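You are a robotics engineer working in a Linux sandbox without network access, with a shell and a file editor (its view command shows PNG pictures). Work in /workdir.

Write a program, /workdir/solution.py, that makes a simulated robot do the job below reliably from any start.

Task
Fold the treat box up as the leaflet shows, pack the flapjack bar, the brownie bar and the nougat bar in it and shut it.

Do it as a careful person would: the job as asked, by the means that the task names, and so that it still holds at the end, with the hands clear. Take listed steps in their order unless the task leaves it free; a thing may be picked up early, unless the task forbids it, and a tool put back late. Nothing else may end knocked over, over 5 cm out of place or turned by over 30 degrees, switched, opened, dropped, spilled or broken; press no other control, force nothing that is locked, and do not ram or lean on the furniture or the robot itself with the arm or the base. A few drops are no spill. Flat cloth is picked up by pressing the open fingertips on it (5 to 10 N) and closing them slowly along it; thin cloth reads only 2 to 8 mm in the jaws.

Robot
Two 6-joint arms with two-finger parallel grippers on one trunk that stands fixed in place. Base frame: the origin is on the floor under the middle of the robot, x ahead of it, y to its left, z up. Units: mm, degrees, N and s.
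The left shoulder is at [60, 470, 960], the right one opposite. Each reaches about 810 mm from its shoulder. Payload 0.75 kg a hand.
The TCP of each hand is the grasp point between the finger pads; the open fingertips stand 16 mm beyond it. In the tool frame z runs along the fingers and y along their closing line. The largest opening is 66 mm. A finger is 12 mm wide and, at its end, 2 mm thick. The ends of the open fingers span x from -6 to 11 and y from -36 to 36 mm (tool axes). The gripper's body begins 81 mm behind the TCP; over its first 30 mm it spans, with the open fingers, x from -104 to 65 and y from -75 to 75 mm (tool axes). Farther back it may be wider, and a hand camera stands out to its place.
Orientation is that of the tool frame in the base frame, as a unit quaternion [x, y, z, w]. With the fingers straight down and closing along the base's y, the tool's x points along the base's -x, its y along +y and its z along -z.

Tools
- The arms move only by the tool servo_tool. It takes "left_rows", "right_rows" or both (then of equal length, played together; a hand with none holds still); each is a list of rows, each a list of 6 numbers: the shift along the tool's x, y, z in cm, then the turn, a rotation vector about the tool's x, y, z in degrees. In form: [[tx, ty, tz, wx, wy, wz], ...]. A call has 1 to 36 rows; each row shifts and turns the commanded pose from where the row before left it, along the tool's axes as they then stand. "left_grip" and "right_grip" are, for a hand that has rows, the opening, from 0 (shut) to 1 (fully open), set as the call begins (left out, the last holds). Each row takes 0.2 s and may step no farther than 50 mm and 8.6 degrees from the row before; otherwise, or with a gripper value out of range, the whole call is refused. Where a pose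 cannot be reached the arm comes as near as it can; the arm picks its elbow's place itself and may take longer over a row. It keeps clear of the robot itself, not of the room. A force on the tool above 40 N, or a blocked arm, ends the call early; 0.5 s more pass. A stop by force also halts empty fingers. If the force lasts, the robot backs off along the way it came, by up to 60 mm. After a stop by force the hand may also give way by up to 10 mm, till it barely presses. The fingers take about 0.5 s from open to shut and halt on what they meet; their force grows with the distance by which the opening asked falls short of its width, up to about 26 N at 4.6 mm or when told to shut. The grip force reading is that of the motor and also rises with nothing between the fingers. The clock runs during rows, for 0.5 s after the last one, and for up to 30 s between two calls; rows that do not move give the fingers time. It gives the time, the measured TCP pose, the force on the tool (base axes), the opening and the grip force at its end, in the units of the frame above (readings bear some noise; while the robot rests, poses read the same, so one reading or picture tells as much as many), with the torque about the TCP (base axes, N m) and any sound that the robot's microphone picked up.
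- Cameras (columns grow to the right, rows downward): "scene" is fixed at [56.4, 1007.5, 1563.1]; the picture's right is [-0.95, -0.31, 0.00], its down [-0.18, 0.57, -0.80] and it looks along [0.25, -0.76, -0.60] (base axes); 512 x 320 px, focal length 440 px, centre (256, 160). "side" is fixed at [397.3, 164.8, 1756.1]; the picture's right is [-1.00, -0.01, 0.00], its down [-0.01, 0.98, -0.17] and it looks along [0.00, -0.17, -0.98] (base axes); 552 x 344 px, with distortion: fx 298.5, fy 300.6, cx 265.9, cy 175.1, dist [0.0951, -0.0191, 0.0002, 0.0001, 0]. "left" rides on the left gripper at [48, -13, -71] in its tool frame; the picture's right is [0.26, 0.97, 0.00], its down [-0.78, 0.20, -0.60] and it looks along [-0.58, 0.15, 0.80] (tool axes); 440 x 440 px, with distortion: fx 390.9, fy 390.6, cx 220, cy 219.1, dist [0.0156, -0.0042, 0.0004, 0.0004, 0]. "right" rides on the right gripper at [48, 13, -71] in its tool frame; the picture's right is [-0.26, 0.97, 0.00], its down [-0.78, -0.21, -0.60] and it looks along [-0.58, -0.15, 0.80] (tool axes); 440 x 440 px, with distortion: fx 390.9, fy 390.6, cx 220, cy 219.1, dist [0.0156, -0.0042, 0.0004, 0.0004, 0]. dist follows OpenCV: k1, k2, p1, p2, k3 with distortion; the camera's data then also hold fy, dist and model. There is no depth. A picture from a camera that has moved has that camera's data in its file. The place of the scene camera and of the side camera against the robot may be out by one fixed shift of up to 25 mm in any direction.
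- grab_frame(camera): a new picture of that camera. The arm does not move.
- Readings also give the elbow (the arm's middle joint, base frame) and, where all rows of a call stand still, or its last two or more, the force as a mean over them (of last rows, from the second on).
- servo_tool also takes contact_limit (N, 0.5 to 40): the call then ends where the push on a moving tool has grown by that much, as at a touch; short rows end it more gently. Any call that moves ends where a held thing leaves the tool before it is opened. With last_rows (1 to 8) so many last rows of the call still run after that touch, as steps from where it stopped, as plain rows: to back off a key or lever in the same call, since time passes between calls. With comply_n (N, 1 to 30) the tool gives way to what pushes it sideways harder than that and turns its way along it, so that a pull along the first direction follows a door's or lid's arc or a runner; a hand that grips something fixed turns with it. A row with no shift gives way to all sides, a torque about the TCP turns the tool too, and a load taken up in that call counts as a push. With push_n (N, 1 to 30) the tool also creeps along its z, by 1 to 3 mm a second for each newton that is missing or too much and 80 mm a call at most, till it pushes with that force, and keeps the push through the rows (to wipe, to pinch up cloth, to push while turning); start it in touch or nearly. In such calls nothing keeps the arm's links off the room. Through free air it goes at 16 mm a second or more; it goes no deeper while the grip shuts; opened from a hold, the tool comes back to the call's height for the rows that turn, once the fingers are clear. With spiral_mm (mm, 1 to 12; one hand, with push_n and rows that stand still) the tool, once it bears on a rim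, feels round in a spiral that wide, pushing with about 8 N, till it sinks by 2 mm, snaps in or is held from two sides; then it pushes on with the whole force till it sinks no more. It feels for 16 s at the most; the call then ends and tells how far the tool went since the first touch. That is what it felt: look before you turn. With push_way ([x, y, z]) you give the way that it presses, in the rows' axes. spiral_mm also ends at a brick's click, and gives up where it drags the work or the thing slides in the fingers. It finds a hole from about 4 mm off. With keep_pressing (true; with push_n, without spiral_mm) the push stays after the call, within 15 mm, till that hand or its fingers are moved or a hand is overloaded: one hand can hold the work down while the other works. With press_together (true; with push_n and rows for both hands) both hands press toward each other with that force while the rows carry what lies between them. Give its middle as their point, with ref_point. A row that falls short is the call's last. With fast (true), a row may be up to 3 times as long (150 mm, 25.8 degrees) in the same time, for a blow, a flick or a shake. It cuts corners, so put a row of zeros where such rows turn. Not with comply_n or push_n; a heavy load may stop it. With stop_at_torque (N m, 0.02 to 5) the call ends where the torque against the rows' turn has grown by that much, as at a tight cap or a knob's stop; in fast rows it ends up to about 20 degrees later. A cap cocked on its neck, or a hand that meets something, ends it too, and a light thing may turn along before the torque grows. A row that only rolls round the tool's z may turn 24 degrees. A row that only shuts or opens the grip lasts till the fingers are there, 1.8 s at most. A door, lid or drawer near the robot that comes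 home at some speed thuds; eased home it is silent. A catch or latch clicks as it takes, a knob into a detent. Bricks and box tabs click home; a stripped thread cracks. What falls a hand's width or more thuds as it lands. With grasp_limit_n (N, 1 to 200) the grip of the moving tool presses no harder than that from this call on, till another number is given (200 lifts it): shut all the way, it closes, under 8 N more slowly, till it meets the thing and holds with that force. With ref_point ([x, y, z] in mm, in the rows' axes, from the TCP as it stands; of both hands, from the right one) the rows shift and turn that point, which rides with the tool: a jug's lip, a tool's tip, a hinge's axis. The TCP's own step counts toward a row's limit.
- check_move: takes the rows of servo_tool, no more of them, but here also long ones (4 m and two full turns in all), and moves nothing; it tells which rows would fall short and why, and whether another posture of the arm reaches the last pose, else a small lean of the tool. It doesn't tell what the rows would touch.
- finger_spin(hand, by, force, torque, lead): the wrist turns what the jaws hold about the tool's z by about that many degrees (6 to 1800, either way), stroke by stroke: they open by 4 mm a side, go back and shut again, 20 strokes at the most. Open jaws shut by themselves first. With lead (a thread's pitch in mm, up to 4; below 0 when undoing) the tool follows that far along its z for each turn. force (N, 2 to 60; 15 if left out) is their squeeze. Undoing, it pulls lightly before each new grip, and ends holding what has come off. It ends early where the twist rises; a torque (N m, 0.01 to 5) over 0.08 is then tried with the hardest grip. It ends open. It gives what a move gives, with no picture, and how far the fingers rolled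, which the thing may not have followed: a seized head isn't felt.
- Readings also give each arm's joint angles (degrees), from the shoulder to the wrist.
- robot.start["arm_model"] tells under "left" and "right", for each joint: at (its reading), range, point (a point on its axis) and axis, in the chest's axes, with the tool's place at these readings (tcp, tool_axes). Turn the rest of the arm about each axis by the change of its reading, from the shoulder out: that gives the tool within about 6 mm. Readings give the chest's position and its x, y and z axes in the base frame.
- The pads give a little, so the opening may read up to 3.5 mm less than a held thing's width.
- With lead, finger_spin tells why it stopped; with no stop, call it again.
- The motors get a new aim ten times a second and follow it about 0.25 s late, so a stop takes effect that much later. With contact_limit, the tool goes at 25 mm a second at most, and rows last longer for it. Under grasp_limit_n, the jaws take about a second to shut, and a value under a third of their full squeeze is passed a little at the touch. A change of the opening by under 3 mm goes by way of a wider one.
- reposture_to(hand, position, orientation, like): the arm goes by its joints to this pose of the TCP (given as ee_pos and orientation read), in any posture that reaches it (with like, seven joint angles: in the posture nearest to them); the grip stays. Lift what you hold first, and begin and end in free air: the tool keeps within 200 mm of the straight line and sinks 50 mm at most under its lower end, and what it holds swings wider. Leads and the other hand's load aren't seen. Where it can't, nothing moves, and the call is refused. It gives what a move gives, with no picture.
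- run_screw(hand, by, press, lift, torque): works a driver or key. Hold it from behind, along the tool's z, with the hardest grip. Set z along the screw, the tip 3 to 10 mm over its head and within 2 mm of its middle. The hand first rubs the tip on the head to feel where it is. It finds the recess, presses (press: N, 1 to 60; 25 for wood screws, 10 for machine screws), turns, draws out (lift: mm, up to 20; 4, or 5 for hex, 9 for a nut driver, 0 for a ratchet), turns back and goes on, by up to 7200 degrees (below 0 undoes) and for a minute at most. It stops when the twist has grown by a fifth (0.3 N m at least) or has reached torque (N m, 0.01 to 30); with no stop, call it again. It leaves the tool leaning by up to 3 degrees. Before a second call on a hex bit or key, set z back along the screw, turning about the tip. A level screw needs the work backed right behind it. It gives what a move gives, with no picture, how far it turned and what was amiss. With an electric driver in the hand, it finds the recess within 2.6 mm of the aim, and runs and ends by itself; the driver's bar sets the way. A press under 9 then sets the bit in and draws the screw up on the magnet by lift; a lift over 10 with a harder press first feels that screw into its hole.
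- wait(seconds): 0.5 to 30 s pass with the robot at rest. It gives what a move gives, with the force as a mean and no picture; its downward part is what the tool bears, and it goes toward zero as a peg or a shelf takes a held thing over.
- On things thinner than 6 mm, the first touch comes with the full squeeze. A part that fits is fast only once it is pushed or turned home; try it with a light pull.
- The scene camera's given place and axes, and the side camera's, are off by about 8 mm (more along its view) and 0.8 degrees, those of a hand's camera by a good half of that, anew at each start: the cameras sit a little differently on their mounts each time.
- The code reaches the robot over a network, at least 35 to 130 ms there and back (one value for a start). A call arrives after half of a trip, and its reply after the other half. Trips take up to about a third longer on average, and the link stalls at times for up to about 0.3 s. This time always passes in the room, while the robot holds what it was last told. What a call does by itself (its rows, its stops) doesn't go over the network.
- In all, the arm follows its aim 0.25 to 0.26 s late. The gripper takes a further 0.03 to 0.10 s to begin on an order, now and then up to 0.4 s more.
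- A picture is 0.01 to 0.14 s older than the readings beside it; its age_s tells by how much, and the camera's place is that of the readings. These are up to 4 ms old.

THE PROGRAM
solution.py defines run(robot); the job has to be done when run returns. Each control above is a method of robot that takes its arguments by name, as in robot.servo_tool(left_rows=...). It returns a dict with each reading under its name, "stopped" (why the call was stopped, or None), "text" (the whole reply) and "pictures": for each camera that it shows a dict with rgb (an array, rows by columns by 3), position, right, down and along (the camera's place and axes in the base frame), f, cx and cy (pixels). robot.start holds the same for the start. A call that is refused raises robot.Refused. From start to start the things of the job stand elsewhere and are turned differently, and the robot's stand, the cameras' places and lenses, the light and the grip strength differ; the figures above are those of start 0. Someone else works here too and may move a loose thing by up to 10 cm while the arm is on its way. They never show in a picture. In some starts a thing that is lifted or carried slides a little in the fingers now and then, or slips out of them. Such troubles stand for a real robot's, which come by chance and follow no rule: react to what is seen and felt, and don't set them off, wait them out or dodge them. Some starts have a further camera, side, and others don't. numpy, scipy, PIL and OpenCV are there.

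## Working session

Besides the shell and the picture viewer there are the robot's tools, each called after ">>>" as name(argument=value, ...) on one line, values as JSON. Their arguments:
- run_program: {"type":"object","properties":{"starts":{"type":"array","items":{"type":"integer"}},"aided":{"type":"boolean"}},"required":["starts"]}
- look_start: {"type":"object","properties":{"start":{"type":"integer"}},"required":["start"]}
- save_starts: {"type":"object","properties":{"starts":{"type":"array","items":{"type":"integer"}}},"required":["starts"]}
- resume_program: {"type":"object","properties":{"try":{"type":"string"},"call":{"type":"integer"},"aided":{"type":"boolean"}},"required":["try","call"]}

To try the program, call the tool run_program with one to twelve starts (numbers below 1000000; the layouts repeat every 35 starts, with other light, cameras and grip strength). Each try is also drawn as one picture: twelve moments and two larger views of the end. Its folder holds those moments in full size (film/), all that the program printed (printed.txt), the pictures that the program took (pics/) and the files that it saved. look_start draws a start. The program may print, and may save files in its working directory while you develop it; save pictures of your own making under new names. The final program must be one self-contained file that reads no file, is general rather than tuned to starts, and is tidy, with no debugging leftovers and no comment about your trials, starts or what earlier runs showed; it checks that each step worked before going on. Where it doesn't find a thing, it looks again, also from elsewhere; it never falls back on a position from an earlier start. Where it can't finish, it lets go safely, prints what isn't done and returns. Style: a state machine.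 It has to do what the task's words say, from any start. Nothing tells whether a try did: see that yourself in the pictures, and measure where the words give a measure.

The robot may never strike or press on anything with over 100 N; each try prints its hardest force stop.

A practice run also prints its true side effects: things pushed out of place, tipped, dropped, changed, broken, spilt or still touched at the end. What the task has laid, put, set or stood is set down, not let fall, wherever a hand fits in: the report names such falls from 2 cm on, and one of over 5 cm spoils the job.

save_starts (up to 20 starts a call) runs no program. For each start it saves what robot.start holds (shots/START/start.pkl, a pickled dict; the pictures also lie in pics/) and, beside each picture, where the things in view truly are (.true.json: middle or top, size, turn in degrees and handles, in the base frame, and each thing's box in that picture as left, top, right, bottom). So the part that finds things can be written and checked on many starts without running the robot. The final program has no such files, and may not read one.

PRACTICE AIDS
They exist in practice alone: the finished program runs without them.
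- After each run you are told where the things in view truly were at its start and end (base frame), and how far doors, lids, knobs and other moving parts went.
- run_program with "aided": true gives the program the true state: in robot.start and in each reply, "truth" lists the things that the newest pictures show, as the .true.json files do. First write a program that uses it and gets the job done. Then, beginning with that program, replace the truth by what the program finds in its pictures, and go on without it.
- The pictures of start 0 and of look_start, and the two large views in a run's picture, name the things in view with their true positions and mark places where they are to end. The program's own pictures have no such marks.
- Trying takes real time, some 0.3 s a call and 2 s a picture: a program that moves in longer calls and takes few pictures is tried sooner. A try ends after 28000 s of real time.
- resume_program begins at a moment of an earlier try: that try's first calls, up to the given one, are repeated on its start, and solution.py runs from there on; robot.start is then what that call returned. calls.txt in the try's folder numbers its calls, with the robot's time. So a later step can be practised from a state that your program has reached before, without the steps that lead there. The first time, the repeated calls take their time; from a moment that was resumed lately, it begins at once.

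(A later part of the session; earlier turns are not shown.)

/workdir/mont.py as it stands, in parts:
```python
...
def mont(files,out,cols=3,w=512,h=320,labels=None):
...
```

```bash
cd /workdir; ls; ls src; wc -l src/*.py; cat src/kin.py
```

```text
geo_avg.py
mont.py
mosaic.py
pics
runs
shots
solution.py
src
start0
t1.py
t2.py
t3.py
t4.py
t5.py
t6.py
t7.py
t8.py
tmp
__pycache__
boxmodel.py
dev0.py
dev1.py
dev2.py
fold.py
kin.py
motion.py
rig.py
   71 src/boxmodel.py
   34 src/dev0.py
   64 src/dev1.py
   43 src/dev2.py
  126 src/fold.py
  119 src/kin.py
  147 src/motion.py
  114 src/rig.py
  718 total
from collections import namedtuple
from itertools import product

import numpy as np
import cv2
from scipy.spatial.distance import cdist
from scipy.spatial.transform import Rotation as Rot

# ---------------------------------------------------------------- geometry

def rot_x(deg):
    c, s = np.cos(np.radians(deg)), np.sin(np.radians(deg))
    return np.array([[1, 0, 0], [0, c, -s], [0, s, c]])


def rot_y(deg):
    c, s = np.cos(np.radians(deg)), np.sin(np.radians(deg))
    return np.array([[c, 0, s], [0, 1, 0], [-s, 0, c]])


def rot_z(deg):
    c, s = np.cos(np.radians(deg)), np.sin(np.radians(deg))
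    return np.array([[c, -s, 0], [s, c, 0], [0, 0, 1]])


def rot_vec(deg3):
    return cv2.Rodrigues(np.radians(np.asarray(deg3, float)))[0]


def vec_of(R):
    return np.degrees(Rot.from_matrix(R).as_rotvec())


def unit(v):
    v = np.asarray(v, float)
    return v / max(np.linalg.norm(v), 1e-12)


def frame(p=(0, 0, 0), R=None):
    T = np.eye(4)
    T[:3, 3] = p
    if R is not None:
        T[:3, :3] = R
    return T


def inverse(T):
    return frame(-T[:3, :3].T @ T[:3, 3], T[:3, :3].T)


def apply(T, pts):
    return np.asarray(pts, float) @ T[:3, :3].T + T[:3, 3]


def wrap(deg):
    return (deg + 180.0) % 360.0 - 180.0


def blend(A, B, s):
    turn = vec_of(A[:3, :3].T @ B[:3, :3])
    return frame(A[:3, 3] + s * (B[:3, 3] - A[:3, 3]), A[:3, :3] @ rot_vec(s * turn))


def gap_between(A, B):
    return np.linalg.norm(A[:3, 3] - B[:3, 3]), np.linalg.norm(vec_of(A[:3, :3].T @ B[:3, :3]))


# ---------------------------------------------------------------- kinematics

UPPER_ARM = np.array([59.55, 0.0, 300.0])
FOREARM = 300.0
HAND = 199.74
JOINT_LOW = np.array([-175.0, -104.0, 2.0, -175.0, -105.0, -175.0])
JOINT_HIGH = np.array([175.0, 70.0, 178.0, 175.0, 126.0, 175.0])
JOINT_SIGN = {'left': np.array([-1, 1, 1, -1, 1, -1.0]), 'right': np.ones(6)}
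SHOULDER = {'left': np.array([60.0, 470.0, 960.0]), 'right': np.array([60.0, -470.0, 960.0])}


def read_joints(reply, hand):
    return np.delete(np.array(reply[hand + '_joint angles'], float), 2) * JOINT_SIGN[hand]


def arm_chain(shoulder, q):
    """The tool frame, and a point on and the direction of each joint's axis."""
    R0 = rot_z(q[0])
    R1 = R0 @ rot_y(q[1])
    elbow = shoulder + R1 @ UPPER_ARM
    R2 = R1 @ rot_y(q[2] - 90)
    wrist = elbow + R2[:, 0] * FOREARM
    R3 = R2 @ rot_x(q[3])
    R4 = R3 @ rot_y(q[4])
    tool = frame(wrist + R4[:, 0] * HAND, R4 @ rot_x(q[5]) @ rot_y(90))
    points = np.array([shoulder, shoulder, elbow, wrist, wrist, wrist])
    axes = np.array([R0[:, 2], R0[:, 1], R0[:, 1], R2[:, 0], R3[:, 1], R4[:, 0]])
    return tool, points, axes


def arm_joints(shoulder, T, near=None):
    """Joint angles for a tool frame (elbow up), or None where it is out of reach."""
    w = T[:3, 3] - HAND * T[:3, 2] - shoulder
    reach, upper = np.linalg.norm(w), np.linalg.norm(UPPER_ARM)
    if reach > upper + FOREARM - 1e-3:
        return None
    offset = np.degrees(np.arctan2(UPPER_ARM[0], UPPER_ARM[2]))
    at_shoulder = np.degrees(np.arccos((upper ** 2 + reach ** 2 - FOREARM ** 2) / (2 * upper * reach)))
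    at_elbow = np.degrees(np.arccos((upper ** 2 + FOREARM ** 2 - reach ** 2) / (2 * upper * FOREARM)))
    q0 = np.degrees(np.arctan2(w[1], w[0]))
    q1 = np.degrees(np.arctan2(np.hypot(w[0], w[1]), w[2])) - at_shoulder - offset
    q2 = 180 - at_elbow + offset
    W = (rot_z(q0) @ rot_y(q1 + q2 - 90)).T @ T[:3, :3] @ rot_y(-90)
    q4 = np.degrees(np.arccos(np.clip(W[0, 0], -1, 1)))
    q3 = np.degrees(np.arctan2(W[1, 0], -W[2, 0]))
    q5 = np.degrees(np.arctan2(W[0, 1], W[0, 2]))
    q = np.array([q0, q1, q2, q3, q4, q5])
    if near is not None:
        other = np.array([q0, q1, q2, wrap(q3 + 180), -q4, wrap(q5 + 180)])
        if np.abs(other - near).sum() < np.abs(q - near).sum():
            return other
    return q
```

```bash
cd /workdir; cat src/motion.py src/boxmodel.py
```

```text
from kin import *

# ---------------------------------------------------------------- arms

TABLE = 740.0
FULL_GAP = 66.0
TIP = np.array([3.5, 0.0, 16.4])                              # between the fingertips, tool frame
STIFFNESS = np.array([86.0, 305.0, 300.0, 80.0, 88.0, 20.0])  # N m per radian
NO_FORCE = (0.0, 0.0, 0.0)


class Trouble(Exception):
    """A step cannot go on as planned."""


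def gravity_load(tool, points, axes):
    """Torque (N m) that the arm's own weight puts on each joint."""
    masses = [(2, 0.8, points[2]), (3, 0.6, (points[2] + points[3]) / 2), (6, 0.9, (points[3] + tool[:3, 3]) / 2)]
    return sum(-0.00981 * kg * np.cross(axes, place - points)[:, 2] * (np.arange(6) < joints)
               for joints, kg, place in masses)


class Arm:
    """One soft arm: its readings, its commanded pose and what has been learnt of its errors."""

    def __init__(self, name, reply):
        self.name = name
        self.shoulder = SHOULDER[name]
        self.errors = np.zeros(15)      # shoulder shift, joint offsets, camera shift, camera turn
        self.lag = np.array([0.2, 0.72, 0.48, 0.13, 0.1, 0.33])   # degrees that a joint trails its aim
        self.sag = np.array([0.0, 0.13, 0.15, 0.2, 0.2, 0.0])     # degrees per N m of the arm's weight
        self.doubt = np.diag(np.r_[np.zeros(6), 0.05, 0.1, 0.14, 0.05, 0.05, 0.05, 0, 0.03, 0.05, 0.15, 0.15, 0] ** 2)
        self.read(reply)
        self.opening = self.gap
        self.restart()

    def read(self, reply):
        q = read_joints(reply, self.name)
        tool, points, axes = arm_chain(self.shoulder, q)
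        miss = np.array(reply[self.name + '_ee_pos']) - tool[:3, 3]
        J = np.radians(np.cross(axes[:3], tool[:3, 3] - points[:3])).T
        q[:3] += 0.6 * np.linalg.solve(J.T @ J + np.eye(3), J.T @ miss)
        self.q = q
        self.gap = reply[self.name + '_finger_gap']
        self.squeeze = reply[self.name + '_grip_force']

    def restart(self, sunk=1.0):
        """Guess the commanded pose from the readings and the share of its sag by which the arm has sunk."""
        self.aim = self.q - sunk * self.sag * gravity_load(*arm_chain(self.shoulder, self.q))
        self.commanded = arm_chain(self.shoulder, self.aim)[0]
        self.pivot = self.commanded[:3, 3].copy()
        self.doubt[:6], self.doubt[:, :6] = 0, 0
        self.doubt[:6, :6] = np.diag([3.0, 3.0, 4.0, 0.5, 0.5, 0.5]) ** 2
        self.goal, self.goal_q = self.pose, self.q.copy()
        self.way, self.force, self.trim = np.zeros(6), np.zeros(3), np.zeros(3)

    def chain(self, q, errors=None):
        """Where the arm truly is at these readings."""
        errors = self.errors if errors is None else errors
        return arm_chain(self.shoulder + errors[:3], q + errors[3:9])

    @property
    def pose(self):
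        return self.chain(self.q)[0]

    def joints_for(self, T):
        """The readings at which the tool truly is at T, or None."""
        q = arm_joints(self.shoulder + self.errors[:3], T)
        if q is None:
            return None
        q = q - self.errors[3:9]
        q[5] = wrap(q[5])
        return None if (q < JOINT_LOW).any() or (q > JOINT_HIGH).any() else q

    def rows_to(self, T, force):
        """Rows that bring the tool to T while its tips press with that force."""
        q = self.joints_for(frame(self.trim) @ T)
        if q is None:
            raise Trouble('the %s arm cannot reach %s' % (self.name, np.round(T[:3, 3])))
        self.way = np.clip(self.way + (q - self.goal_q) / 0.05, -1, 1)
        self.goal, self.goal_q, self.force = T, q, np.asarray(force, float)
        tool, points, axes = arm_chain(self.shoulder, q)
        torque = np.cross(axes, apply(tool, TIP) - points) @ self.force / 1000
        self.aim = q + np.degrees(torque / STIFFNESS) + self.lag * self.way - self.sag * gravity_load(tool, points, axes)
        begin = self.commanded
        target = arm_chain(self.shoulder, np.clip(self.aim, JOINT_LOW + 0.3, JOINT_HIGH - 0.3))[0]
        far, turn = gap_between(begin, target)
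        parts, rows = int(max(far / 49, turn / 8.5)) + 1, []
        for i in range(parts):
            there = blend(begin, target, (i + 1) / parts)
            step = inverse(self.commanded) @ there
            self.commanded = there
            rows.append([float(v) for v in np.r_[step[:3, 3] / 10, vec_of(step[:3, :3])]])
        return rows

    def learn(self):
        """After a move through free air: refine the commanded pose, the joints' lag and their sag."""
        tool, points, axes = arm_chain(self.shoulder, self.q)
        J = np.r_[np.radians(np.cross(axes, tool[:3, 3] - points)).T, axes.T]
        carried = np.eye(6)
        carried[:3, 3:] = np.radians(np.cross(np.eye(3), tool[:3, 3] - self.pivot)).T
        H = np.c_[carried, -J * self.way, J * gravity_load(tool, points, axes)]
        miss = J @ (self.q - self.goal_q)
        spread = H @ self.doubt @ H.T + np.diag([1.0, 1.0, 1.0, 0.4, 0.4, 0.4]) ** 2
        if miss @ np.linalg.solve(spread, miss) > 60:
            return
        gain = np.linalg.solve(spread, H @ self.doubt).T
        change = gain @ miss
        self.doubt -= gain @ H @ self.doubt
        self.doubt[:6, :6] += np.diag([0.1, 0.1, 0.1, 0.01, 0.01, 0.01]) ** 2
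        self.commanded = frame(self.pivot + change[:3], rot_vec(change[3:6])) @ frame(-self.pivot) @ self.commanded
        self.lag += change[6:12]
        self.sag += change[12:]


# ---------------------------------------------------------------- the hand's shape

def hand_axes(along, closing):
    """The tool's axes with the fingers pointing along one direction and closing along another."""
    z = unit(along)
    y = unit(np.asarray(closing, float) - z * np.dot(closing, z))
    return np.array([np.cross(y, z), y, z]).T


def finger_corners(side, gap, back=0.0):
    """Corners (tool frame) of a finger's section so far behind its tip."""
    return np.array([[x, side * (gap / 2 + y), TIP[2] - back]
                     for x in (-1.3 - 0.38 * back, 8.4 + 0.3 * back) for y in (0.096 * back, 2.5 + 0.42 * back)])


def tip_pose(place, R, side=0, gap=0.0):
    """The tool pose with the lowest corner of a fingertip (side 0: of both) at the height of a place, right over it."""
    corners = np.concatenate([finger_corners(s, gap) for s in ((side,) if side else (1, -1))]) @ R.T
    middle = R @ (TIP + [0, side * gap / 2, 0])
    return frame(np.asarray(place, float) - [middle[0], middle[1], corners[:, 2].min()], R)


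HAND_BALLS = np.array([[0, 57, -99, 18], [0, -57, -99, 18], [0, 25, -103, 24], [0, -25, -103, 24],
                       [-80, 0, -105, 27], [-45, 0, -115, 24], [50, 13, -82, 17], [50, -13, -82, 17],
                       [0, 0, -55, 28], [0, 0, -140, 36], [0, 0, -175, 34]], float)


def arm_balls(arm, q):
    """Balls (centres, radii) that hold the hand, but for its fingertips, and the forearm."""
    tool, points, _ = arm.chain(q)
    forearm = points[3] + np.linspace(0, 1, 7)[:, None] * (points[2] - points[3])
    return np.r_[apply(tool, HAND_BALLS[:, :3]), forearm], np.r_[HAND_BALLS[:, 3], np.full(7, 34.0)]
from motion import *

# ---------------------------------------------------------------- the box
# Box frame: origin in the middle of the base's card, x toward the right side, y toward the lid.

CARD = 3.0


def mirrored(outline):
    return [(-x, y) for x, y in outline[::-1]]


def both_halves(half):
    return half + mirrored(half)


def box_panels():
    """For each panel of the flat blank: its parent, its hinge (x toward the parent) and its outline."""
    panels = {'base': (None, (0, 0), 0, both_halves([(96.5, -86.6), (96.5, 86.6)])),
              'front wall': ('base', (0, -86.6), 90, both_halves([(98, -134.6), (98, -86.6)])),
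              'wall top': ('front wall', (0, -134.6), 90, both_halves([(93.7, -141.4), (93.7, -134.6)])),
              'inner wall': ('wall top', (0, -141.4), 90, both_halves(
                  [(35.3, -187.5), (37, -190.5), (69, -190.5), (70.7, -187.5), (90.7, -187.5), (93.3, -141.4)])),
              'back wall': ('base', (0, 86.6), -90, both_halves([(96.5, 86.6), (96.5, 134.7)])),
              'lid': ('back wall', (0, 134.7), -90, both_halves([(91.9, 134.7), (91.9, 297.7)])),
              'lid flap': ('lid', (0, 297.7), -90, both_halves([(88, 297.7), (77, 337.5)]))}
    for hand, s in (('right', 1), ('left', -1)):
        for name, parent, (x, y), heading, outline in (
                ('side', 'base', (96.5, 0), 90 + 90 * s, [(96.5, -84), (144.7, -84), (144.7, 84), (96.5, 84)]),
                ('front ear', hand + ' side', (121.2, -83.2), 90,
                 [(99.7, -143.2), (132.7, -143.2), (142.7, -123.2), (142.7, -83.2), (99.7, -83.2)]),
                ('back ear', hand + ' side', (121.2, 83.2), -90,
                 [(99.7, 83.2), (142.7, 83.2), (142.7, 118.3), (132.7, 138.3), (99.7, 138.3)]),
                ('lid wing', 'lid', (91.9, 230), 90 + 90 * s,
                 [(91.9, 141), (98.5, 142.5), (110, 149.5), (122, 166), (132, 186), (132, 275), (91.9, 291)])):
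            panels[hand + ' ' + name] = (parent, (s * x, y), heading, outline if s > 0 else mirrored(outline))
    return {name: Panel(parent, frame([*hinge, 0], rot_z(heading)), np.c_[np.array(outline, float), np.zeros(len(outline))])
            for name, (parent, hinge, heading, outline) in panels.items()}


Panel = namedtuple('Panel', 'parent hinge outline')
PANELS = box_panels()
CREASES = list(PANELS)[1:]


def panel_frames(pose, angles):
    """For each panel, the frame that takes its flat outline to where it is."""
    frames = {'base': pose}
    for name in CREASES:
        parent, hinge, _ = PANELS[name]
        frames[name] = frames[parent] @ hinge @ frame(R=rot_y(angles[name])) @ inverse(hinge)
    return frames


def panel_length(name):
    return -apply(inverse(PANELS[name].hinge), PANELS[name].outline)[:, 0].min()


class Box:
    """Where the box is thought to lie and how far each crease is folded."""

    def __init__(self):
        self.place = np.zeros(3)        # x, y and turn
        self.angles = dict.fromkeys(CREASES, 0.0)

    @property
    def pose(self):
        return frame([self.place[0], self.place[1], TABLE + CARD / 2], rot_z(self.place[2]))

    def hinge(self, name):
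        return panel_frames(self.pose, self.angles)[PANELS[name].parent] @ PANELS[name].hinge
```

```bash
cd /workdir; cat src/rig.py src/fold.py src/dev2.py solution.py
```

```text
from boxmodel import *

# ---------------------------------------------------------------- moving

CRUISE = TABLE + 95.0       # height of the fingertips on the way from place to place


def lifted(T, by):
    return frame([0, 0, by]) @ T


class Rig:
    """Both arms, and what they have to keep clear of."""

    def __init__(self, robot):
        self.robot = robot
        self.left, self.right = self.arms = [Arm(name, robot.start) for name in ('left', 'right')]
        self.leaflet = np.zeros((0, 3))     # points on the leaflet's face
        self.sounds = ''

    def other(self, arm):
        return self.right if arm is self.left else self.left

    def take(self, reply):
        for arm in self.arms:
            arm.read(reply)

    def wait(self, seconds):
        while seconds > 0.4:
            self.take(self.robot.wait(seconds=float(np.clip(seconds, 0.5, 30))))
            seconds -= 30

    def play(self, arm, poses, forces, gap=None, **options):
        """Go through the poses, a row each. Tells whether the arm got through without a stop."""
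        if any(arm.joints_for(frame(arm.trim) @ T) is None for T in poses):
            raise Trouble('the %s arm cannot reach %s' % (arm.name, np.round(poses[-1][:3, 3])))
        if gap is not None:
            arm.opening = float(np.clip(gap, 0, FULL_GAP))
            options[arm.name + '_grip'] = arm.opening / FULL_GAP
        rows = [row for T, force in zip(poses, forces) for row in arm.rows_to(T, force)]
        for i in range(0, len(rows), 36):
            reply = self.robot.servo_tool(**{arm.name + '_rows': rows[i:i + 36]}, **options)
            self.take(reply)
            if reply['stopped']:
                arm.restart(0.4)
                return False
        return True

    def move(self, arm, *targets, step=25.0, turn=7.0, force=NO_FORCE, still=0, **options):
        """Go in straight lines through the targets, the push of the fingertips changing to the force given."""
        poses, last = [], arm.goal
        for T in targets:
            far, angle = gap_between(last, T)
            parts = int(max(far / step, angle / turn) - 1e-6) + 1
            poses += [blend(last, T, (i + 1) / parts) for i in range(parts)]
            last = T
        change = np.asarray(force, float) - arm.force
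        ramp = int(np.linalg.norm(change) / 8) + 1
        poses += [last] * (max(ramp - len(poses), 0) + still)
        return self.play(arm, poses, [arm.force + change * min(1, (i + 1) / ramp) for i in range(len(poses))], **options)

    def settle(self, arm, within=0.8):
        """In free air: work off what the tool lacks of its goal."""
        for _ in range(3):
            lack = apply(arm.goal, TIP) - apply(arm.pose, TIP)
            if not within < np.linalg.norm(lack) < 10:
                return
            arm.trim = arm.trim + 0.8 * lack
            self.move(arm)

    def room(self, arm, q, beside=None):
        """How far the hand and forearm keep from the table, the stand, the leaflet and the other arm."""
        centres, radii = arm_balls(arm, q)
        gaps = [centres[:, 2] - TABLE - CARD, np.hypot(np.maximum(centres[:, 0] - 200, 0), np.maximum(centres[:, 2] - 835, 0))]
        if len(self.leaflet):
            gaps.append(cdist(centres, self.leaflet).min(1) - 10)
        if beside is not None:
            others, sizes = arm_balls(self.other(arm), beside)
            gaps.append((cdist(centres, others) - sizes).min(1) - 12)
        return (np.min(gaps, 0) - radii).min()

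    def strain(self, arm, poses, beside=None):
        """How near a run of poses comes to the arm's limits and to obstacles: 0 is easy, inf is impossible."""
        worst, last = 0.0, None
        for T in poses:
            q = arm.joints_for(T)
            if q is None or (last is not None and np.abs(q - last).max() > 100):
                return np.inf
            margins = np.array([(67 - q[1]) / 8, (q[2] - 22) / 15, (q[4] - 10) / 20, (122 - q[4]) / 10,
                                (150 - abs(q[3])) / 40, (170 - abs(q[5])) / 25, self.room(arm, q, beside) / 15])
            if margins.min() < 0:
                return np.inf
            worst, last = max(worst, (np.maximum(1 - margins, 0) ** 2).sum()), q
        return worst

    def travel(self, arm, T, gap=None, height=CRUISE):
        """Go up, across by the joints and down to T."""
        arm.trim = np.zeros(3)
        ends = [lifted(X, max(height - apply(X, TIP)[2], 0)) for X in (arm.goal, T)]
        begin, end = [arm.joints_for(X) for X in ends]
        if begin is None or end is None:
            raise Trouble('the %s arm has no way to %s' % (arm.name, np.round(T[:3, 3])))
        parts = int(np.max(np.abs(end - begin) / [4, 5, 5, 7, 7, 7])) + 1
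        way = [arm.chain(begin + (end - begin) * (i + 1) / parts)[0] for i in range(parts)]
        way = [lifted(X, max(height - apply(X, TIP)[2], 0)) for X in way]
        if gap is not None and abs(gap - arm.opening) > 1 and gap_between(arm.goal, ends[0])[0] > 30:
            self.move(arm, ends[0])
        if not self.move(arm, ends[0], *way, T, step=45, turn=8, gap=gap):
            raise Trouble('the %s arm met something on its way' % arm.name)
        arm.learn()

    def park(self, arm, height=CRUISE):
        side = np.sign(arm.shoulder[1])
        self.travel(arm, arm.chain(np.array([-side * 12.0, 5, 85, 0, 75, 0]))[0], FULL_GAP, height)
from rig import *

# ---------------------------------------------------------------- folding a crease with one hand

PRESS = (0.0, 0.0, -21.0)
MOST_LEAN = 50.0


class Crease:
    """A hand astride a crease that lies on the table.

    One fingertip (the anchor) presses on the card beside the crease. The other takes the panel
    along as the hand leans over the anchor and closes.
    """

    def __init__(self, arm, hinge, length, along, side, tilts):
        self.arm, self.length, self.side, self.tilts, self.along = arm, length, side, tilts, along
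        self.hinge = hinge @ frame([0, along, 0])

    def pose(self, anchor, lean, gap, height=0.0):
        tilt = np.interp(lean, [0, MOST_LEAN], self.tilts)
        R = rot_y(lean) @ rot_x(tilt) @ hand_axes([0, 0, -1], [self.side, 0, 0])
        return self.hinge @ tip_pose([anchor, 0, CARD / 2 + height], R, self.side, gap)

    def anchor_now(self):
        return apply(inverse(self.hinge) @ self.arm.pose, TIP + [0, self.side * self.arm.gap / 2, 0])

    def seen_from_anchor(self, anchor, lean, angle):
        """For points on the panel's outer face: how far across the jaws and how far up the fingers they lie."""
        face = np.c_[-np.linspace(0, self.length, 50), np.zeros(50), np.full(50, -CARD / 2)] @ rot_y(angle).T
        local = (face - [anchor, 0, CARD / 2 + 2.5 * np.sin(np.radians(max(lean, 0)))]) @ rot_y(lean)
        return -local[:, 0], local[:, 2]

    def gap_for(self, anchor, lean, angle):
        across, depth = self.seen_from_anchor(anchor, lean, angle)
        return (across - 0.096 * depth)[depth >= min(0, depth.max())].max()

    def lean_for(self, anchor, angle, depth):
        """The lean at which the panel's edge lies so far up the fingers."""
        across, height = [v[-1] for v in self.seen_from_anchor(anchor, 0, angle)]
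        reach = np.clip((depth + 1) / np.hypot(across, height), -1, 1)
        return np.clip(np.degrees(np.arccos(reach) - np.arctan2(across, height)), 0, MOST_LEAN)


def choose_crease(rig, hinge, length, spots, anchor, leans=(0, 25, MOST_LEAN)):
    """The arm, the spot along the hinge and the tilt of the hand that suit best."""
    tilts = (0, 10, -10, 20, -20, 30, -30)
    options = sorted(product(tilts, tilts, spots, rig.arms, (1, -1)), key=lambda o: o[0] ** 2 + 0.5 * o[1] ** 2)
    best, least = None, np.inf
    for first, last, along, arm, side in options:
        cost = (first ** 2 + 0.5 * last ** 2) / 600
        if cost >= least:
            break
        crease = Crease(arm, hinge, length, along, side, (first, last))
        cost += rig.strain(arm, [crease.pose(anchor, lean, 60 - 0.8 * lean) for lean in leans])
        if cost < least:
            cost += abs(arm.joints_for(crease.pose(anchor, 0, 60))[5]) / 2000 + abs(along) / 2000
        if cost < least:
            best, least = crease, cost
    if best is None:
        raise Trouble('no hand can get astride the crease')
    return best


def peel(rig, crease, hold=5.0):
    """Raise a panel that lies flat: one fingertip presses beside the crease, the other rubs up its edge."""
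    arm, length = crease.arm, crease.length
    anchor = FULL_GAP - length - 4.0
    level = -np.degrees(CARD / FULL_GAP)
    rig.travel(arm, crease.pose(anchor, level, FULL_GAP, 10), FULL_GAP)
    rig.settle(arm)
    rig.move(arm, crease.pose(anchor, level, FULL_GAP), step=5)
    rig.move(arm, force=PRESS)
    rig.move(arm, crease.pose(anchor, level, FULL_GAP - 5), force=PRESS, gap=0, grasp_limit_n=11, still=4)
    rig.note('shut', arm)
    span = arm.gap + 1.0
    anchor = span - length
    held = length < arm.gap < FULL_GAP - 0.5
    if held:
        crease.hinge = crease.hinge @ frame([*(crease.anchor_now()[:2] - [anchor, 0]), 0])
    for leans, squeeze in ((np.arange(0, 16, 2.5), 11), (np.arange(18, 34, 3.0), 7), (np.arange(36, MOST_LEAN + 1, 3.5), 4)):
        if held:
            turned = np.radians(leans - level)
            gaps = anchor * np.cos(turned) + np.sqrt(length ** 2 - (anchor * np.sin(turned)) ** 2) - 1.0
            held = rig.move(arm, *[crease.pose(anchor, a, g) for a, g in zip(leans, gaps)], force=PRESS, grasp_limit_n=squeeze)
            held = held and arm.gap > length - 8
            rig.note('peeled %.1f' % gaps[-1], arm)
    if held:
        rig.wait(hold)
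    rig.move(arm, arm.goal @ frame([0, -3 * crease.side, 0]), force=(0, 0, -8), gap=arm.gap + 6, grasp_limit_n=200)
    rig.move(arm)
    rig.move(arm, lifted(arm.goal, 25) @ frame([0, 0, -35]))
    rig.note('released', arm)
    return held


def overfold(rig, crease, angle, top, hold):
    """Fold a panel that stands at some angle on to a greater one, and hold it there so that the crease sets."""
    arm = crease.arm
    anchor = min(FULL_GAP - 5.0 - crease.length * np.cos(np.radians(min(angle, 90))), 42)
    depth = max(crease.length - 0.7 * anchor - 12, 15)
    lean = crease.lean_for(anchor, angle, depth)
    while lean > 3 and crease.gap_for(anchor, lean, angle) > FULL_GAP - 5:
        lean -= 1
    stages = [(angle, lean, min(crease.gap_for(anchor, lean, angle) + 8, FULL_GAP))]
    for a in np.linspace(angle, top, int((top - angle) / 20) + 2)[1:]:
        lean = np.clip(crease.lean_for(anchor, a, depth), lean, lean + 16)
        stages.append((a, lean, crease.gap_for(anchor, lean, a)))
    begin = crease.pose(anchor, *stages[0][1:])
    rig.travel(arm, begin @ frame([0, 0, -45]), stages[0][2])
    rig.settle(arm)
    rig.move(arm, begin, step=12)
    rig.move(arm, force=PRESS)
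    rig.note('pressed c %.0f depth %.0f' % (anchor, depth), arm)
    for a, lean, gap in stages[1:]:
        rig.move(arm, crease.pose(anchor, lean, gap), force=PRESS, gap=gap, turn=4)
        rig.note('to %.0f lean %.0f gap %.1f' % (a, lean, gap), arm)
    rig.wait(hold)
    rig.note('held', arm)
    for a, lean, gap in stages[-2::-1]:
        rig.move(arm, crease.pose(anchor, lean, gap), force=(0, 0, -10), gap=gap, turn=5)
        if a < 0.5 * top:
            break
    rig.move(arm)
    rig.move(arm, arm.goal @ frame([0, 0, -50]))
    rig.note('released', arm)
"dev harness: logging, truth, checkpoints"
import pickle,copy,time,traceback,os
from rig import *
np.set_printoptions(suppress=True,linewidth=200,precision=1)
SH={'left side':'L','right side':'R','left front ear':'LF','right front ear':'RF','left back ear':'LB','right back ear':'RB','front wall':'F','wall top':'T','inner wall':'I','back wall':'B','lid':'lid','left lid wing':'LW','right lid wing':'RW','lid flap':'flap'}
class Spy:
    def __init__(s,robot):
        s.robot=robot; s.start=robot.start; s.Refused=robot.Refused; s.n=0; s.T={}; s.f=open('out.txt','w'); s.last=s.start; s.upd(s.start)
    def upd(s,r):
        s.seen={t['name']:t for t in r.get('truth',[])}; s.T.update(s.seen)
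    def p(s,*a): print(*a,file=s.f,flush=True)
    def __getattr__(s,name):
        f=getattr(s.robot,name)
        def g(**k):
            r=f(**k); s.n+=1; s.upd(r)
            if name!='grab_frame':
                s.last=r
                extra=[l for l in r['text'].split('\n') if not l.startswith(('left','right','chest','clock','stops so'))]
                if extra and name!='wait': s.p('   !!',s.n,extra)
            return r
        return g
    def state(s,names=None):
        t=s.seen.get('treat box')
        return ('%s %d%s '%([int(v) for v in t['centre'][:2]],t['yaw'],' tilt%s'%t['tilt'] if t['tilt'] else '') if t else '')+' '.join('%s=%.0f'%(v,s.seen['treat box '+k]['now']) for k,v in SH.items() if 'treat box '+k in s.seen and (abs(s.seen['treat box '+k]['now'])>1.5 if names is None else k in names))
def note(rig,tag,arm=None):
    s=rig.robot
    s.p(s.n,tag,*(['e',apply(arm.pose,TIP)-apply(arm.goal,TIP),'g %.1f/%.0f'%(arm.gap,arm.squeeze),'F',np.round(s.last[arm.name+'_ft_force']).astype(int)] if arm else []),s.state(getattr(rig,'watch',None)))
Rig.note=note
def truth_box(spy,box,cam='side'):
    from scipy.optimize import least_squares
    if cam: spy.grab_frame(camera=cam)
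    for k in SH:
        if 'treat box '+k in spy.seen: box.angles[k]=spy.seen['treat box '+k]['now']
    t=spy.T['treat box']; x0=np.array([*t['centre'][:2],t['yaw']])
    def res(x):
        box.place=x; F=panel_frames(box.pose,box.angles)
        return np.concatenate([x-x0]+[apply(F[k],(PANELS[k].outline.min(0)+PANELS[k].outline.max(0))/2)[:2]-spy.seen['treat box '+k]['centre'][:2] for k in SH if 'treat box '+k in spy.seen])
    box.place=least_squares(res,x0,loss='cauchy').x
def save(rig,*things):
    r=rig.robot; rig.robot=None; pickle.dump((rig,things),open('state%d.pkl'%r.n,'wb')); rig.robot=r; r.p('## checkpoint',r.n)
def load(spy,run,n):
    rig,things=pickle.load(open('/workdir/runs/%s/state%d.pkl'%(run,n),'rb')); rig.robot=spy; spy.n=n; return (rig,*things)
CAL={27:([-8.25,2.32,-1.28,1.26,-.4,.22,-3.65,-2.28,-2.0],[4.61,-2.75,-1.19,-.36,-.18,-.02,1.74,.9,1.7]),4:([-6.03,-1.29,-1.7,.92,-.24,-.1,-2.32,-1.01,-1.9],[-2.84,.27,-.04,.84,.24,-.2,-2.62,-.82,.2])}
import sys; sys.path.insert(0,'/workdir/src')
from fold import *
from dev2 import *
def run(robot):
    spy=Spy(robot); rig=Rig(spy); box=Box(); truth_box(spy,box,None)
    s=27 if box.place[0]>440 else 4
    for a,c in zip(rig.arms,CAL[s]): a.errors[:9]=c; a.restart()
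    for a in rig.arms: rig.park(a); rig.note('parked',a)
    for name,spots,tops in [('left side',(0,60,-60),[(135,10)] if s==27 else [(135,60)]),('right side',(0,60,-60),[(135,20)]),('left lid wing',(0,),[(160,10)]),('right lid wing',(0,30),[(160,30)]),('lid flap',(0,50,-50),[(160,90 if s==4 else 20)])]:
        rig.watch=[name]; truth_box(spy,box)
        c=choose_crease(rig,box.hinge(name),panel_length(name),spots,15)
        spy.p('==',name,c.arm.name,c.along,c.side,c.tilts)
        peel(rig,c)
        for top,hold in tops:
            truth_box(spy,box); old=c.arm
            c=choose_crease(rig,box.hinge(name),panel_length(name),spots,30)
            if c.arm is not old: rig.park(old)
            if box.angles[name]>15: overfold(rig,c,box.angles[name],top,hold)
        rig.park(c.arm); save(rig,box)
```

```bash
cd /workdir; cat mont.py mosaic.py t5.py t6.py; ls runs | tail -8; ls runs/018_start4; python3 -c "
from mont import mont
import cv2
mont([cv2.imread('start0/pics/000_%s.png'%c) for c in ('scene','side','left','right')],'tmp/a.png',2,800,560,None)"
```

```text
import sys,cv2,numpy as np
def mont(files,out,cols=3,w=512,h=320,labels=None):
    ims=[]
    for i,f in enumerate(files):
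        im=cv2.imread(f) if isinstance(f,str) else f
        if im is None: im=np.zeros((h,w,3),np.uint8)
        s=min(w/im.shape[1],h/im.shape[0])
        im=cv2.resize(im,None,fx=s,fy=s,interpolation=cv2.INTER_AREA if s<1 else cv2.INTER_CUBIC)
        c=np.zeros((h,w,3),np.uint8); c[:min(h,im.shape[0]),:min(w,im.shape[1])]=im[:h,:w]
        lab=labels[i] if labels else (f[-30:] if isinstance(f,str) else '')
        cv2.putText(c,lab,(3,14),0,0.45,(0,255,255),1)
        ims.append(c)
    while len(ims)%cols: ims.append(np.zeros((h,w,3),np.uint8))
    cv2.imwrite(out,np.vstack([np.hstack(ims[i:i+cols]) for i in range(0,len(ims),cols)]))
if __name__=='__main__':
    mont(sys.argv[5:],sys.argv[1],int(sys.argv[2]),int(sys.argv[3]),int(sys.argv[4]))
import sys; sys.path.insert(0,'src')
from dev0 import *
from scipy.ndimage import map_coordinates, gaussian_filter1d
def proj(p,C,P):
    X=apply(inverse(C),P); z=np.maximum(X[...,2],1e-3); x=X[...,0]/z; y=X[...,1]/z
    k=p.get('dist',np.zeros(5)); r2=np.minimum(x*x+y*y,2)
    d=1+k[0]*r2+k[1]*r2*r2+k[4]*r2**3
    return np.stack([p['f']*(x*d+2*k[2]*x*y+k[3]*(r2+2*x*x))+p['cx']-.5,p.get('fy',p['f'])*(y*d+k[2]*(r2+2*y*y)+2*k[3]*x*y)+p['cy']-.5],-1)
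half=[(0,-187.5),(35.3,-187.5),(37,-190.5),(69,-190.5),(70.7,-187.5),(90.7,-187.5),(93.3,-143),(132.7,-143.2),(142.7,-123.2),(142.7,-84),(144.7,-84),(144.7,84),(142.7,84),(142.7,118.3),(132.7,138.3),(99.7,138.3),(92,141),(98.5,142.5),(110,149.5),(122,166),(132,186),(132,275),(92,291),(88,298),(77,337.5),(0,337.5)]
creases=[((96.5,-80),(96.5,80)),((-96.5,-80),(-96.5,80)),((-90,86.6),(90,86.6)),((-25,-86.6),(25,-86.6)),((-88,134.7),(88,134.7)),((-88,297.7),(88,297.7)),((91.9,140),(91.9,290)),((-91.9,140),(-91.9,290))]+[((s*102,t*83.2),(s*140,t*83.2)) for s in(1,-1) for t in (1,-1)]
def samples(segs,step=5):
    P=[];N=[]
    for a,b in segs:
        a=np.array(a,float);b=np.array(b,float);n=max(1,int(np.linalg.norm(b-a)/step));t=unit(b-a)
        for i in range(n): P.append([*(a+(b-a)*(i+.5)/n),1.5]);N.append([t[1],-t[0],0])
    return np.array(P),np.array(N)
def fit(p,C,half,wout=1):
    poly=half+[(-x,y) for x,y in half[::-1][1:-1]]
    slots=[[(x0,-82.3),(x0,-77.7),(x0+37,-77.7),(x0+37,-82.3)] for x0 in(-71.4,34.4)]; Po,No=samples([z for q in [poly]+slots for z in zip(q,q[1:]+q[:1])]); Pc,Nc=samples(creases,4)
    im=cv2.GaussianBlur(p['rgb'].astype(np.float32),(0,0),1.0)
    ch=(im[...,0]-im[...,2])/(im[...,0]+im[...,2]+20); L=np.log(cv2.GaussianBlur(im.mean(2),(0,0),1.5)+5)
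    dark=cv2.dilate((im.max(2)<55).astype(np.uint8),np.ones((7,7)))
    for rad in [50,30,20,10,6,4,4]:
        obs=[]
        for kind,P,N in [(0,Po,No),(1,Pc,Nc)]:
            if kind==1 and rad>10: continue
            P=P.copy()
            if kind==0: P[((C[:3,3]-P)*N).sum(1)>0,2]=-1.5
            T=np.cross(N,[0,0,1]); u=proj(p,C,P); t=proj(p,C,P+T)-u; n=np.stack([t[:,1],-t[:,0]],1); n/=np.linalg.norm(n,axis=1)[:,None]+1e-9
            n*=np.sign(((proj(p,C,P+N)-u)*n).sum(1))[:,None]
            s=np.arange(-rad-10,rad+10.1,.5); U=u[:,None]+s[None,:,None]*n[:,None]
            pr=map_coordinates(ch if kind==0 else L,[U[...,1],U[...,0]],order=1,cval=np.nan)
            dk=map_coordinates(dark,[U[...,1],U[...,0]],order=0,cval=1)
            R=-gaussian_filter1d(pr,2,axis=1,order=1)/.01 if kind==0 else gaussian_filter1d(pr,4,axis=1,order=2,truncate=5)/.0004
            R=np.nan_to_num(R)*(dk==0); R=R[:,20:-20]; j=R.argmax(1); g=(R.max(1)>1)&(j>0)&(j<R.shape[1]-1)
            jj=np.clip(j,1,R.shape[1]-2); I=np.arange(len(j)); a,b,c=R[I,jj-1],R[I,jj],R[I,jj+1]; sub=.25*(a-c)/np.minimum(a-2*b+c,-1e-9)
            obs.append((P[g],n[g],(u+(s[20:-20][j]+sub)[:,None]*n)[g],np.full(g.sum(),wout if kind==0 else 1.)))
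        P,n,u,w=[np.concatenate(x) for x in zip(*obs)]
        if len(P)<20: return None,0,9
        for it in range(5):
            f=lambda x:((proj(p,C@frame(x[:3],rot_vec(x[3:])),P)-u)*n).sum(1)
            r=f(np.zeros(6)); J=np.array([(f(e*.01)-r)/.01 for e in np.eye(6)]).T
            W=w/(1+(r/(rad/4))**2)
            x=-np.linalg.solve(J.T@(J*W[:,None])+np.eye(6)*rad*.05,J.T@(W*r)); C=C@frame(x[:3],rot_vec(x[3:]))
    return C,len(P),np.median(np.abs(r))
if __name__=='__main__':
    S=3; X,Y=np.meshgrid(np.arange(-160*S,160*S)/S,np.arange(-200*S,350*S)/S,indexing='ij'); G=np.stack([X,Y,X*0+1.5],-1)
    acc=0;ws=0
    out=[]
    for s in [4,27,33]:
        log=pickle.load(open(f'runs/004_start{s}/log.pkl','rb'))
        for e in log:
            if e['kind']!='pic':
                last=e['path']; continue
            t={x['name']:x for x in e['truth']}['treat box']; B=frame(t['centre'],rot_z(t['yaw'])); p=e['p']
            C0=inverse(B)@frame(p['position'],np.array([p['right'],p['down'],p['along']]).T)
            C,n,res=fit(p,C0,half,.5)
            if C is None: continue
            h=e['cam']; E0=B@C0@inverse(CAM[h]); E=B@C@inverse(CAM[h])
            out.append((s,h,n,res,E0,E,read_joints(e['r'],h),e['r'][h+'_ft_force'],last))
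            if 0: print(h,n,round(res,2),np.round(E[:3,3]-E0[:3,3]),np.round(vec_of(E[:3,:3]@E0[:3,:3].T),1))
            if res>.6 or n<130: continue
            u=proj(p,C,G).astype(np.float32); im=cv2.remap(p['rgb'],u[...,0],u[...,1],cv2.INTER_LINEAR).astype(float)
            m=cv2.erode(cv2.morphologyEx((p['rgb'].max(2)>60).astype(np.uint8),cv2.MORPH_CLOSE,np.ones((9,9))),np.ones((7,7)))
            v=C[:3,3]-G; w=cv2.remap(m,u[...,0],u[...,1],0)*(v[...,2]/np.linalg.norm(v,axis=-1))**20
            acc=acc+im*w[...,None]; ws=ws+w
    M=np.clip(acc/(ws[...,None]+1e-20),0,255).astype(np.uint8)[...,::-1].copy()
    cv2.imwrite('tmp/mosaic.png',M)
    for y in range(-200,350,20): cv2.line(M,((y+200)*S,470),((y+200)*S,490),(255,0,0)); cv2.putText(M,str(y),((y+200)*S-12,465),0,.4,(255,0,0))
    poly=half+[(-x,y) for x,y in half[::-1][1:-1]]
    cv2.polylines(M,[np.array([((y+200)*S,(x+160)*S) for x,y in poly],np.int32)],True,(0,0,255))
    cv2.imwrite('tmp/a.png',M)

    pickle.dump(out,open('tmp/fits.pkl','wb')); print(np.round([o[3] for o in out[:48]],2))
from mosaic import *
from scipy.optimize import least_squares
np.set_printoptions(suppress=True,linewidth=200)
def fingerpts(g):
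    x0,x1,a,b,c,d,th,zt=g; P=[];N=[];T=[]
    for s in (1,-1):
        for t in np.linspace(.2,.8,8): P.append([x0+t*(x1-x0),s*33,zt]);T.append([1,0,0]);N.append([0,-s,1])
        for L in np.linspace(2,24,12):
            P.append([x0-a*L,s*(33+b*L),zt-L]);T.append([-a,s*b,-1]);N.append([-1,-s,0])
        for L in np.linspace(2,12,8):
            P.append([x1+c*L,s*(33+th+d*L),zt-L]);T.append([c,s*d,-1]);N.append([1,0,0])
    return np.array(P),np.array(T),np.array(N)
def edges(p,C,g,rad):
    P,T,N=fingerpts(g); L=np.log(cv2.GaussianBlur(p['rgb'].astype(np.float32).mean(2),(0,0),.7)+60)
    u=proj(p,C,P); t=proj(p,C,P+T)-u; n=np.stack([t[:,1],-t[:,0]],1); n/=np.linalg.norm(n,axis=1)[:,None]
    n*=np.sign(((proj(p,C,P+N)-u)*n).sum(1))[:,None]
    s=np.arange(-rad-5,rad+5.1,.25); U=u[:,None]+s[None,:,None]*n[:,None]
    pr=map_coordinates(L,[U[...,1],U[...,0]],order=1,cval=np.nan)
    R=np.nan_to_num(gaussian_filter1d(pr,4,axis=1,order=1))[:,20:-20]; j=R.argmax(1); ok=R.max(1)>.012
    return u+s[20:-20][j][:,None]*n,n,ok
pics=[]
for s in range(40):
    d=pickle.load(open(f'shots/{s}/start.pkl','rb'))
    for h in SHOULDER: pics.append((s,h,d['pictures'][h]))
g=np.array([-1.4,7.1,.343,0.09,.4,-.2,6,16]); X=np.zeros((len(pics),6)); sig=np.array([2.5]*3+[.3]*3)
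cam=lambda h,x:frame(x[:3])@CAM[h]@frame(R=rot_vec(x[3:]))
for rad in [40,25,15,8,4,3,3,3,3]:
    H=0;bb=0;M=[]
    for i,(s,h,p) in enumerate(pics):
        u,n,ok=edges(p,cam(h,X[i]),g,rad)
        f=lambda x,g:((proj(p,cam(h,x),fingerpts(g)[0])-u)*n).sum(1)*ok
        X[i]=least_squares(lambda x:np.r_[f(x,g),x/sig*.5],X[i],loss='cauchy',f_scale=rad/4,max_nfev=8).x
        r=f(X[i],g); M.append(np.median(abs(r[ok])) if ok.sum()>45 else 9)
        if M[-1]>max(.3,rad/8): continue
        Jx=np.array([(f(X[i]+e*1e-3,g)-r)/1e-3 for e in np.eye(6)]).T; Jg=np.array([(f(X[i],g+e*1e-4)-r)/1e-4 for e in np.eye(8)]).T
        S=np.linalg.inv(Jx@np.diag(sig**2)@Jx.T+np.diag(.25+r*r)); H=H+Jg.T@S@Jg; bb=bb+Jg.T@S@(r-Jx@X[i])
    if rad<=8: g=g-np.linalg.solve(H+np.diag([1,1,100,100,100,100,1,1]),bb)
    M=np.array(M); good=M<.3
    print(rad,np.round(g,3),np.median(M),good.sum(),np.round(X[good].mean(0),2) if good.any() else '',np.round(X[good].std(0),2) if good.any() else '')
for i,(s,h,p) in enumerate(pics):
    if s in(4,27,33): print(s,h,np.round(X[i],2),round(M[i],2))
ims=[]
for i,(s,h,p) in enumerate(pics):
    if s in(33,):
        im=cv2.resize((255*(p['rgb'][...,::-1]/255.)**.5).astype(np.uint8),None,fx=1.6,fy=1.6,interpolation=cv2.INTER_CUBIC)
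        for u in proj(p,cam(h,X[i]),fingerpts(g)[0]): cv2.circle(im,tuple(int(x) for x in (u+.5)*1.6),1,(0,0,255),-1)
        ims.append(im)
cv2.imwrite('tmp/a.png',np.hstack(ims))
import sys; sys.path.insert(0,'src')
from dev0 import *
from scipy.optimize import least_squares
np.set_printoptions(suppress=True,linewidth=200)
out=pickle.load(open('tmp/fits.pkl','rb'))
Q0=np.array([0,40,70,0,60,0.])
for s in [4,27,33]:
    D=[o for o in out if o[0]==s and o[2]>190 and o[3]<.45]
    Q=[arm_joints(SHOULDER[o[1]],o[4],o[6]) for o in D]
    def res(X):
        r=[]
        for o,q in zip(D,Q):
            h=o[1]; x=X[:24] if h=='left' else X[24:48]
            T=frame(SHOULDER[h]+x[:3],rot_vec(x[21:24]))@arm_chain(np.zeros(3),q+x[3:9]+x[15:21]*np.radians(q-Q0))[0]@frame(x[9:12])@CAM[h]@frame(R=rot_vec(x[12:15]))@inverse(CAM[h])
            Bc=frame([400,50,740])@frame([*X[48:50],0],rot_z(X[50]))@frame([-400,-50,-740])
            E=Bc@o[5]
            r.append(np.r_[E[:3,3]-T[:3,3],3*vec_of(E[:3,:3]@T[:3,:3].T)])
        return np.array(r)
    for name,idx in [('joints',range(3,15)),('+shift',range(15)),('+gain',range(3,21)),('+both',range(21)),('+shift+tilt',list(range(15))+[21,22])]:
        use=np.zeros(24);use[list(idx)]=1; use=np.r_[use,use,1,1,1]
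        f=least_squares(lambda x:np.r_[res(x*use).ravel(),x[:48]*.05,x[48:]],np.zeros(51),loss='soft_l1')
        print(s,len(D),name.ljust(10),np.round(res(f.x*use).std(0)/[1,1,1,3,3,3],2),np.round(f.x[48:],1))
        if name in('+shift',): print('   ',list(np.round(f.x[list(idx)],2).tolist()),list(np.round(f.x[24:][list(idx)],2).tolist()))
014_start4
015_start27
016_start27
016_start4
017_start27
017_start4
018_start27
018_start4
calls.txt
film
film.png
out.txt
pics
printed.txt
solution.py
state17.pkl
state32.pkl
state47.pkl
state59.pkl
state95.pkl
```

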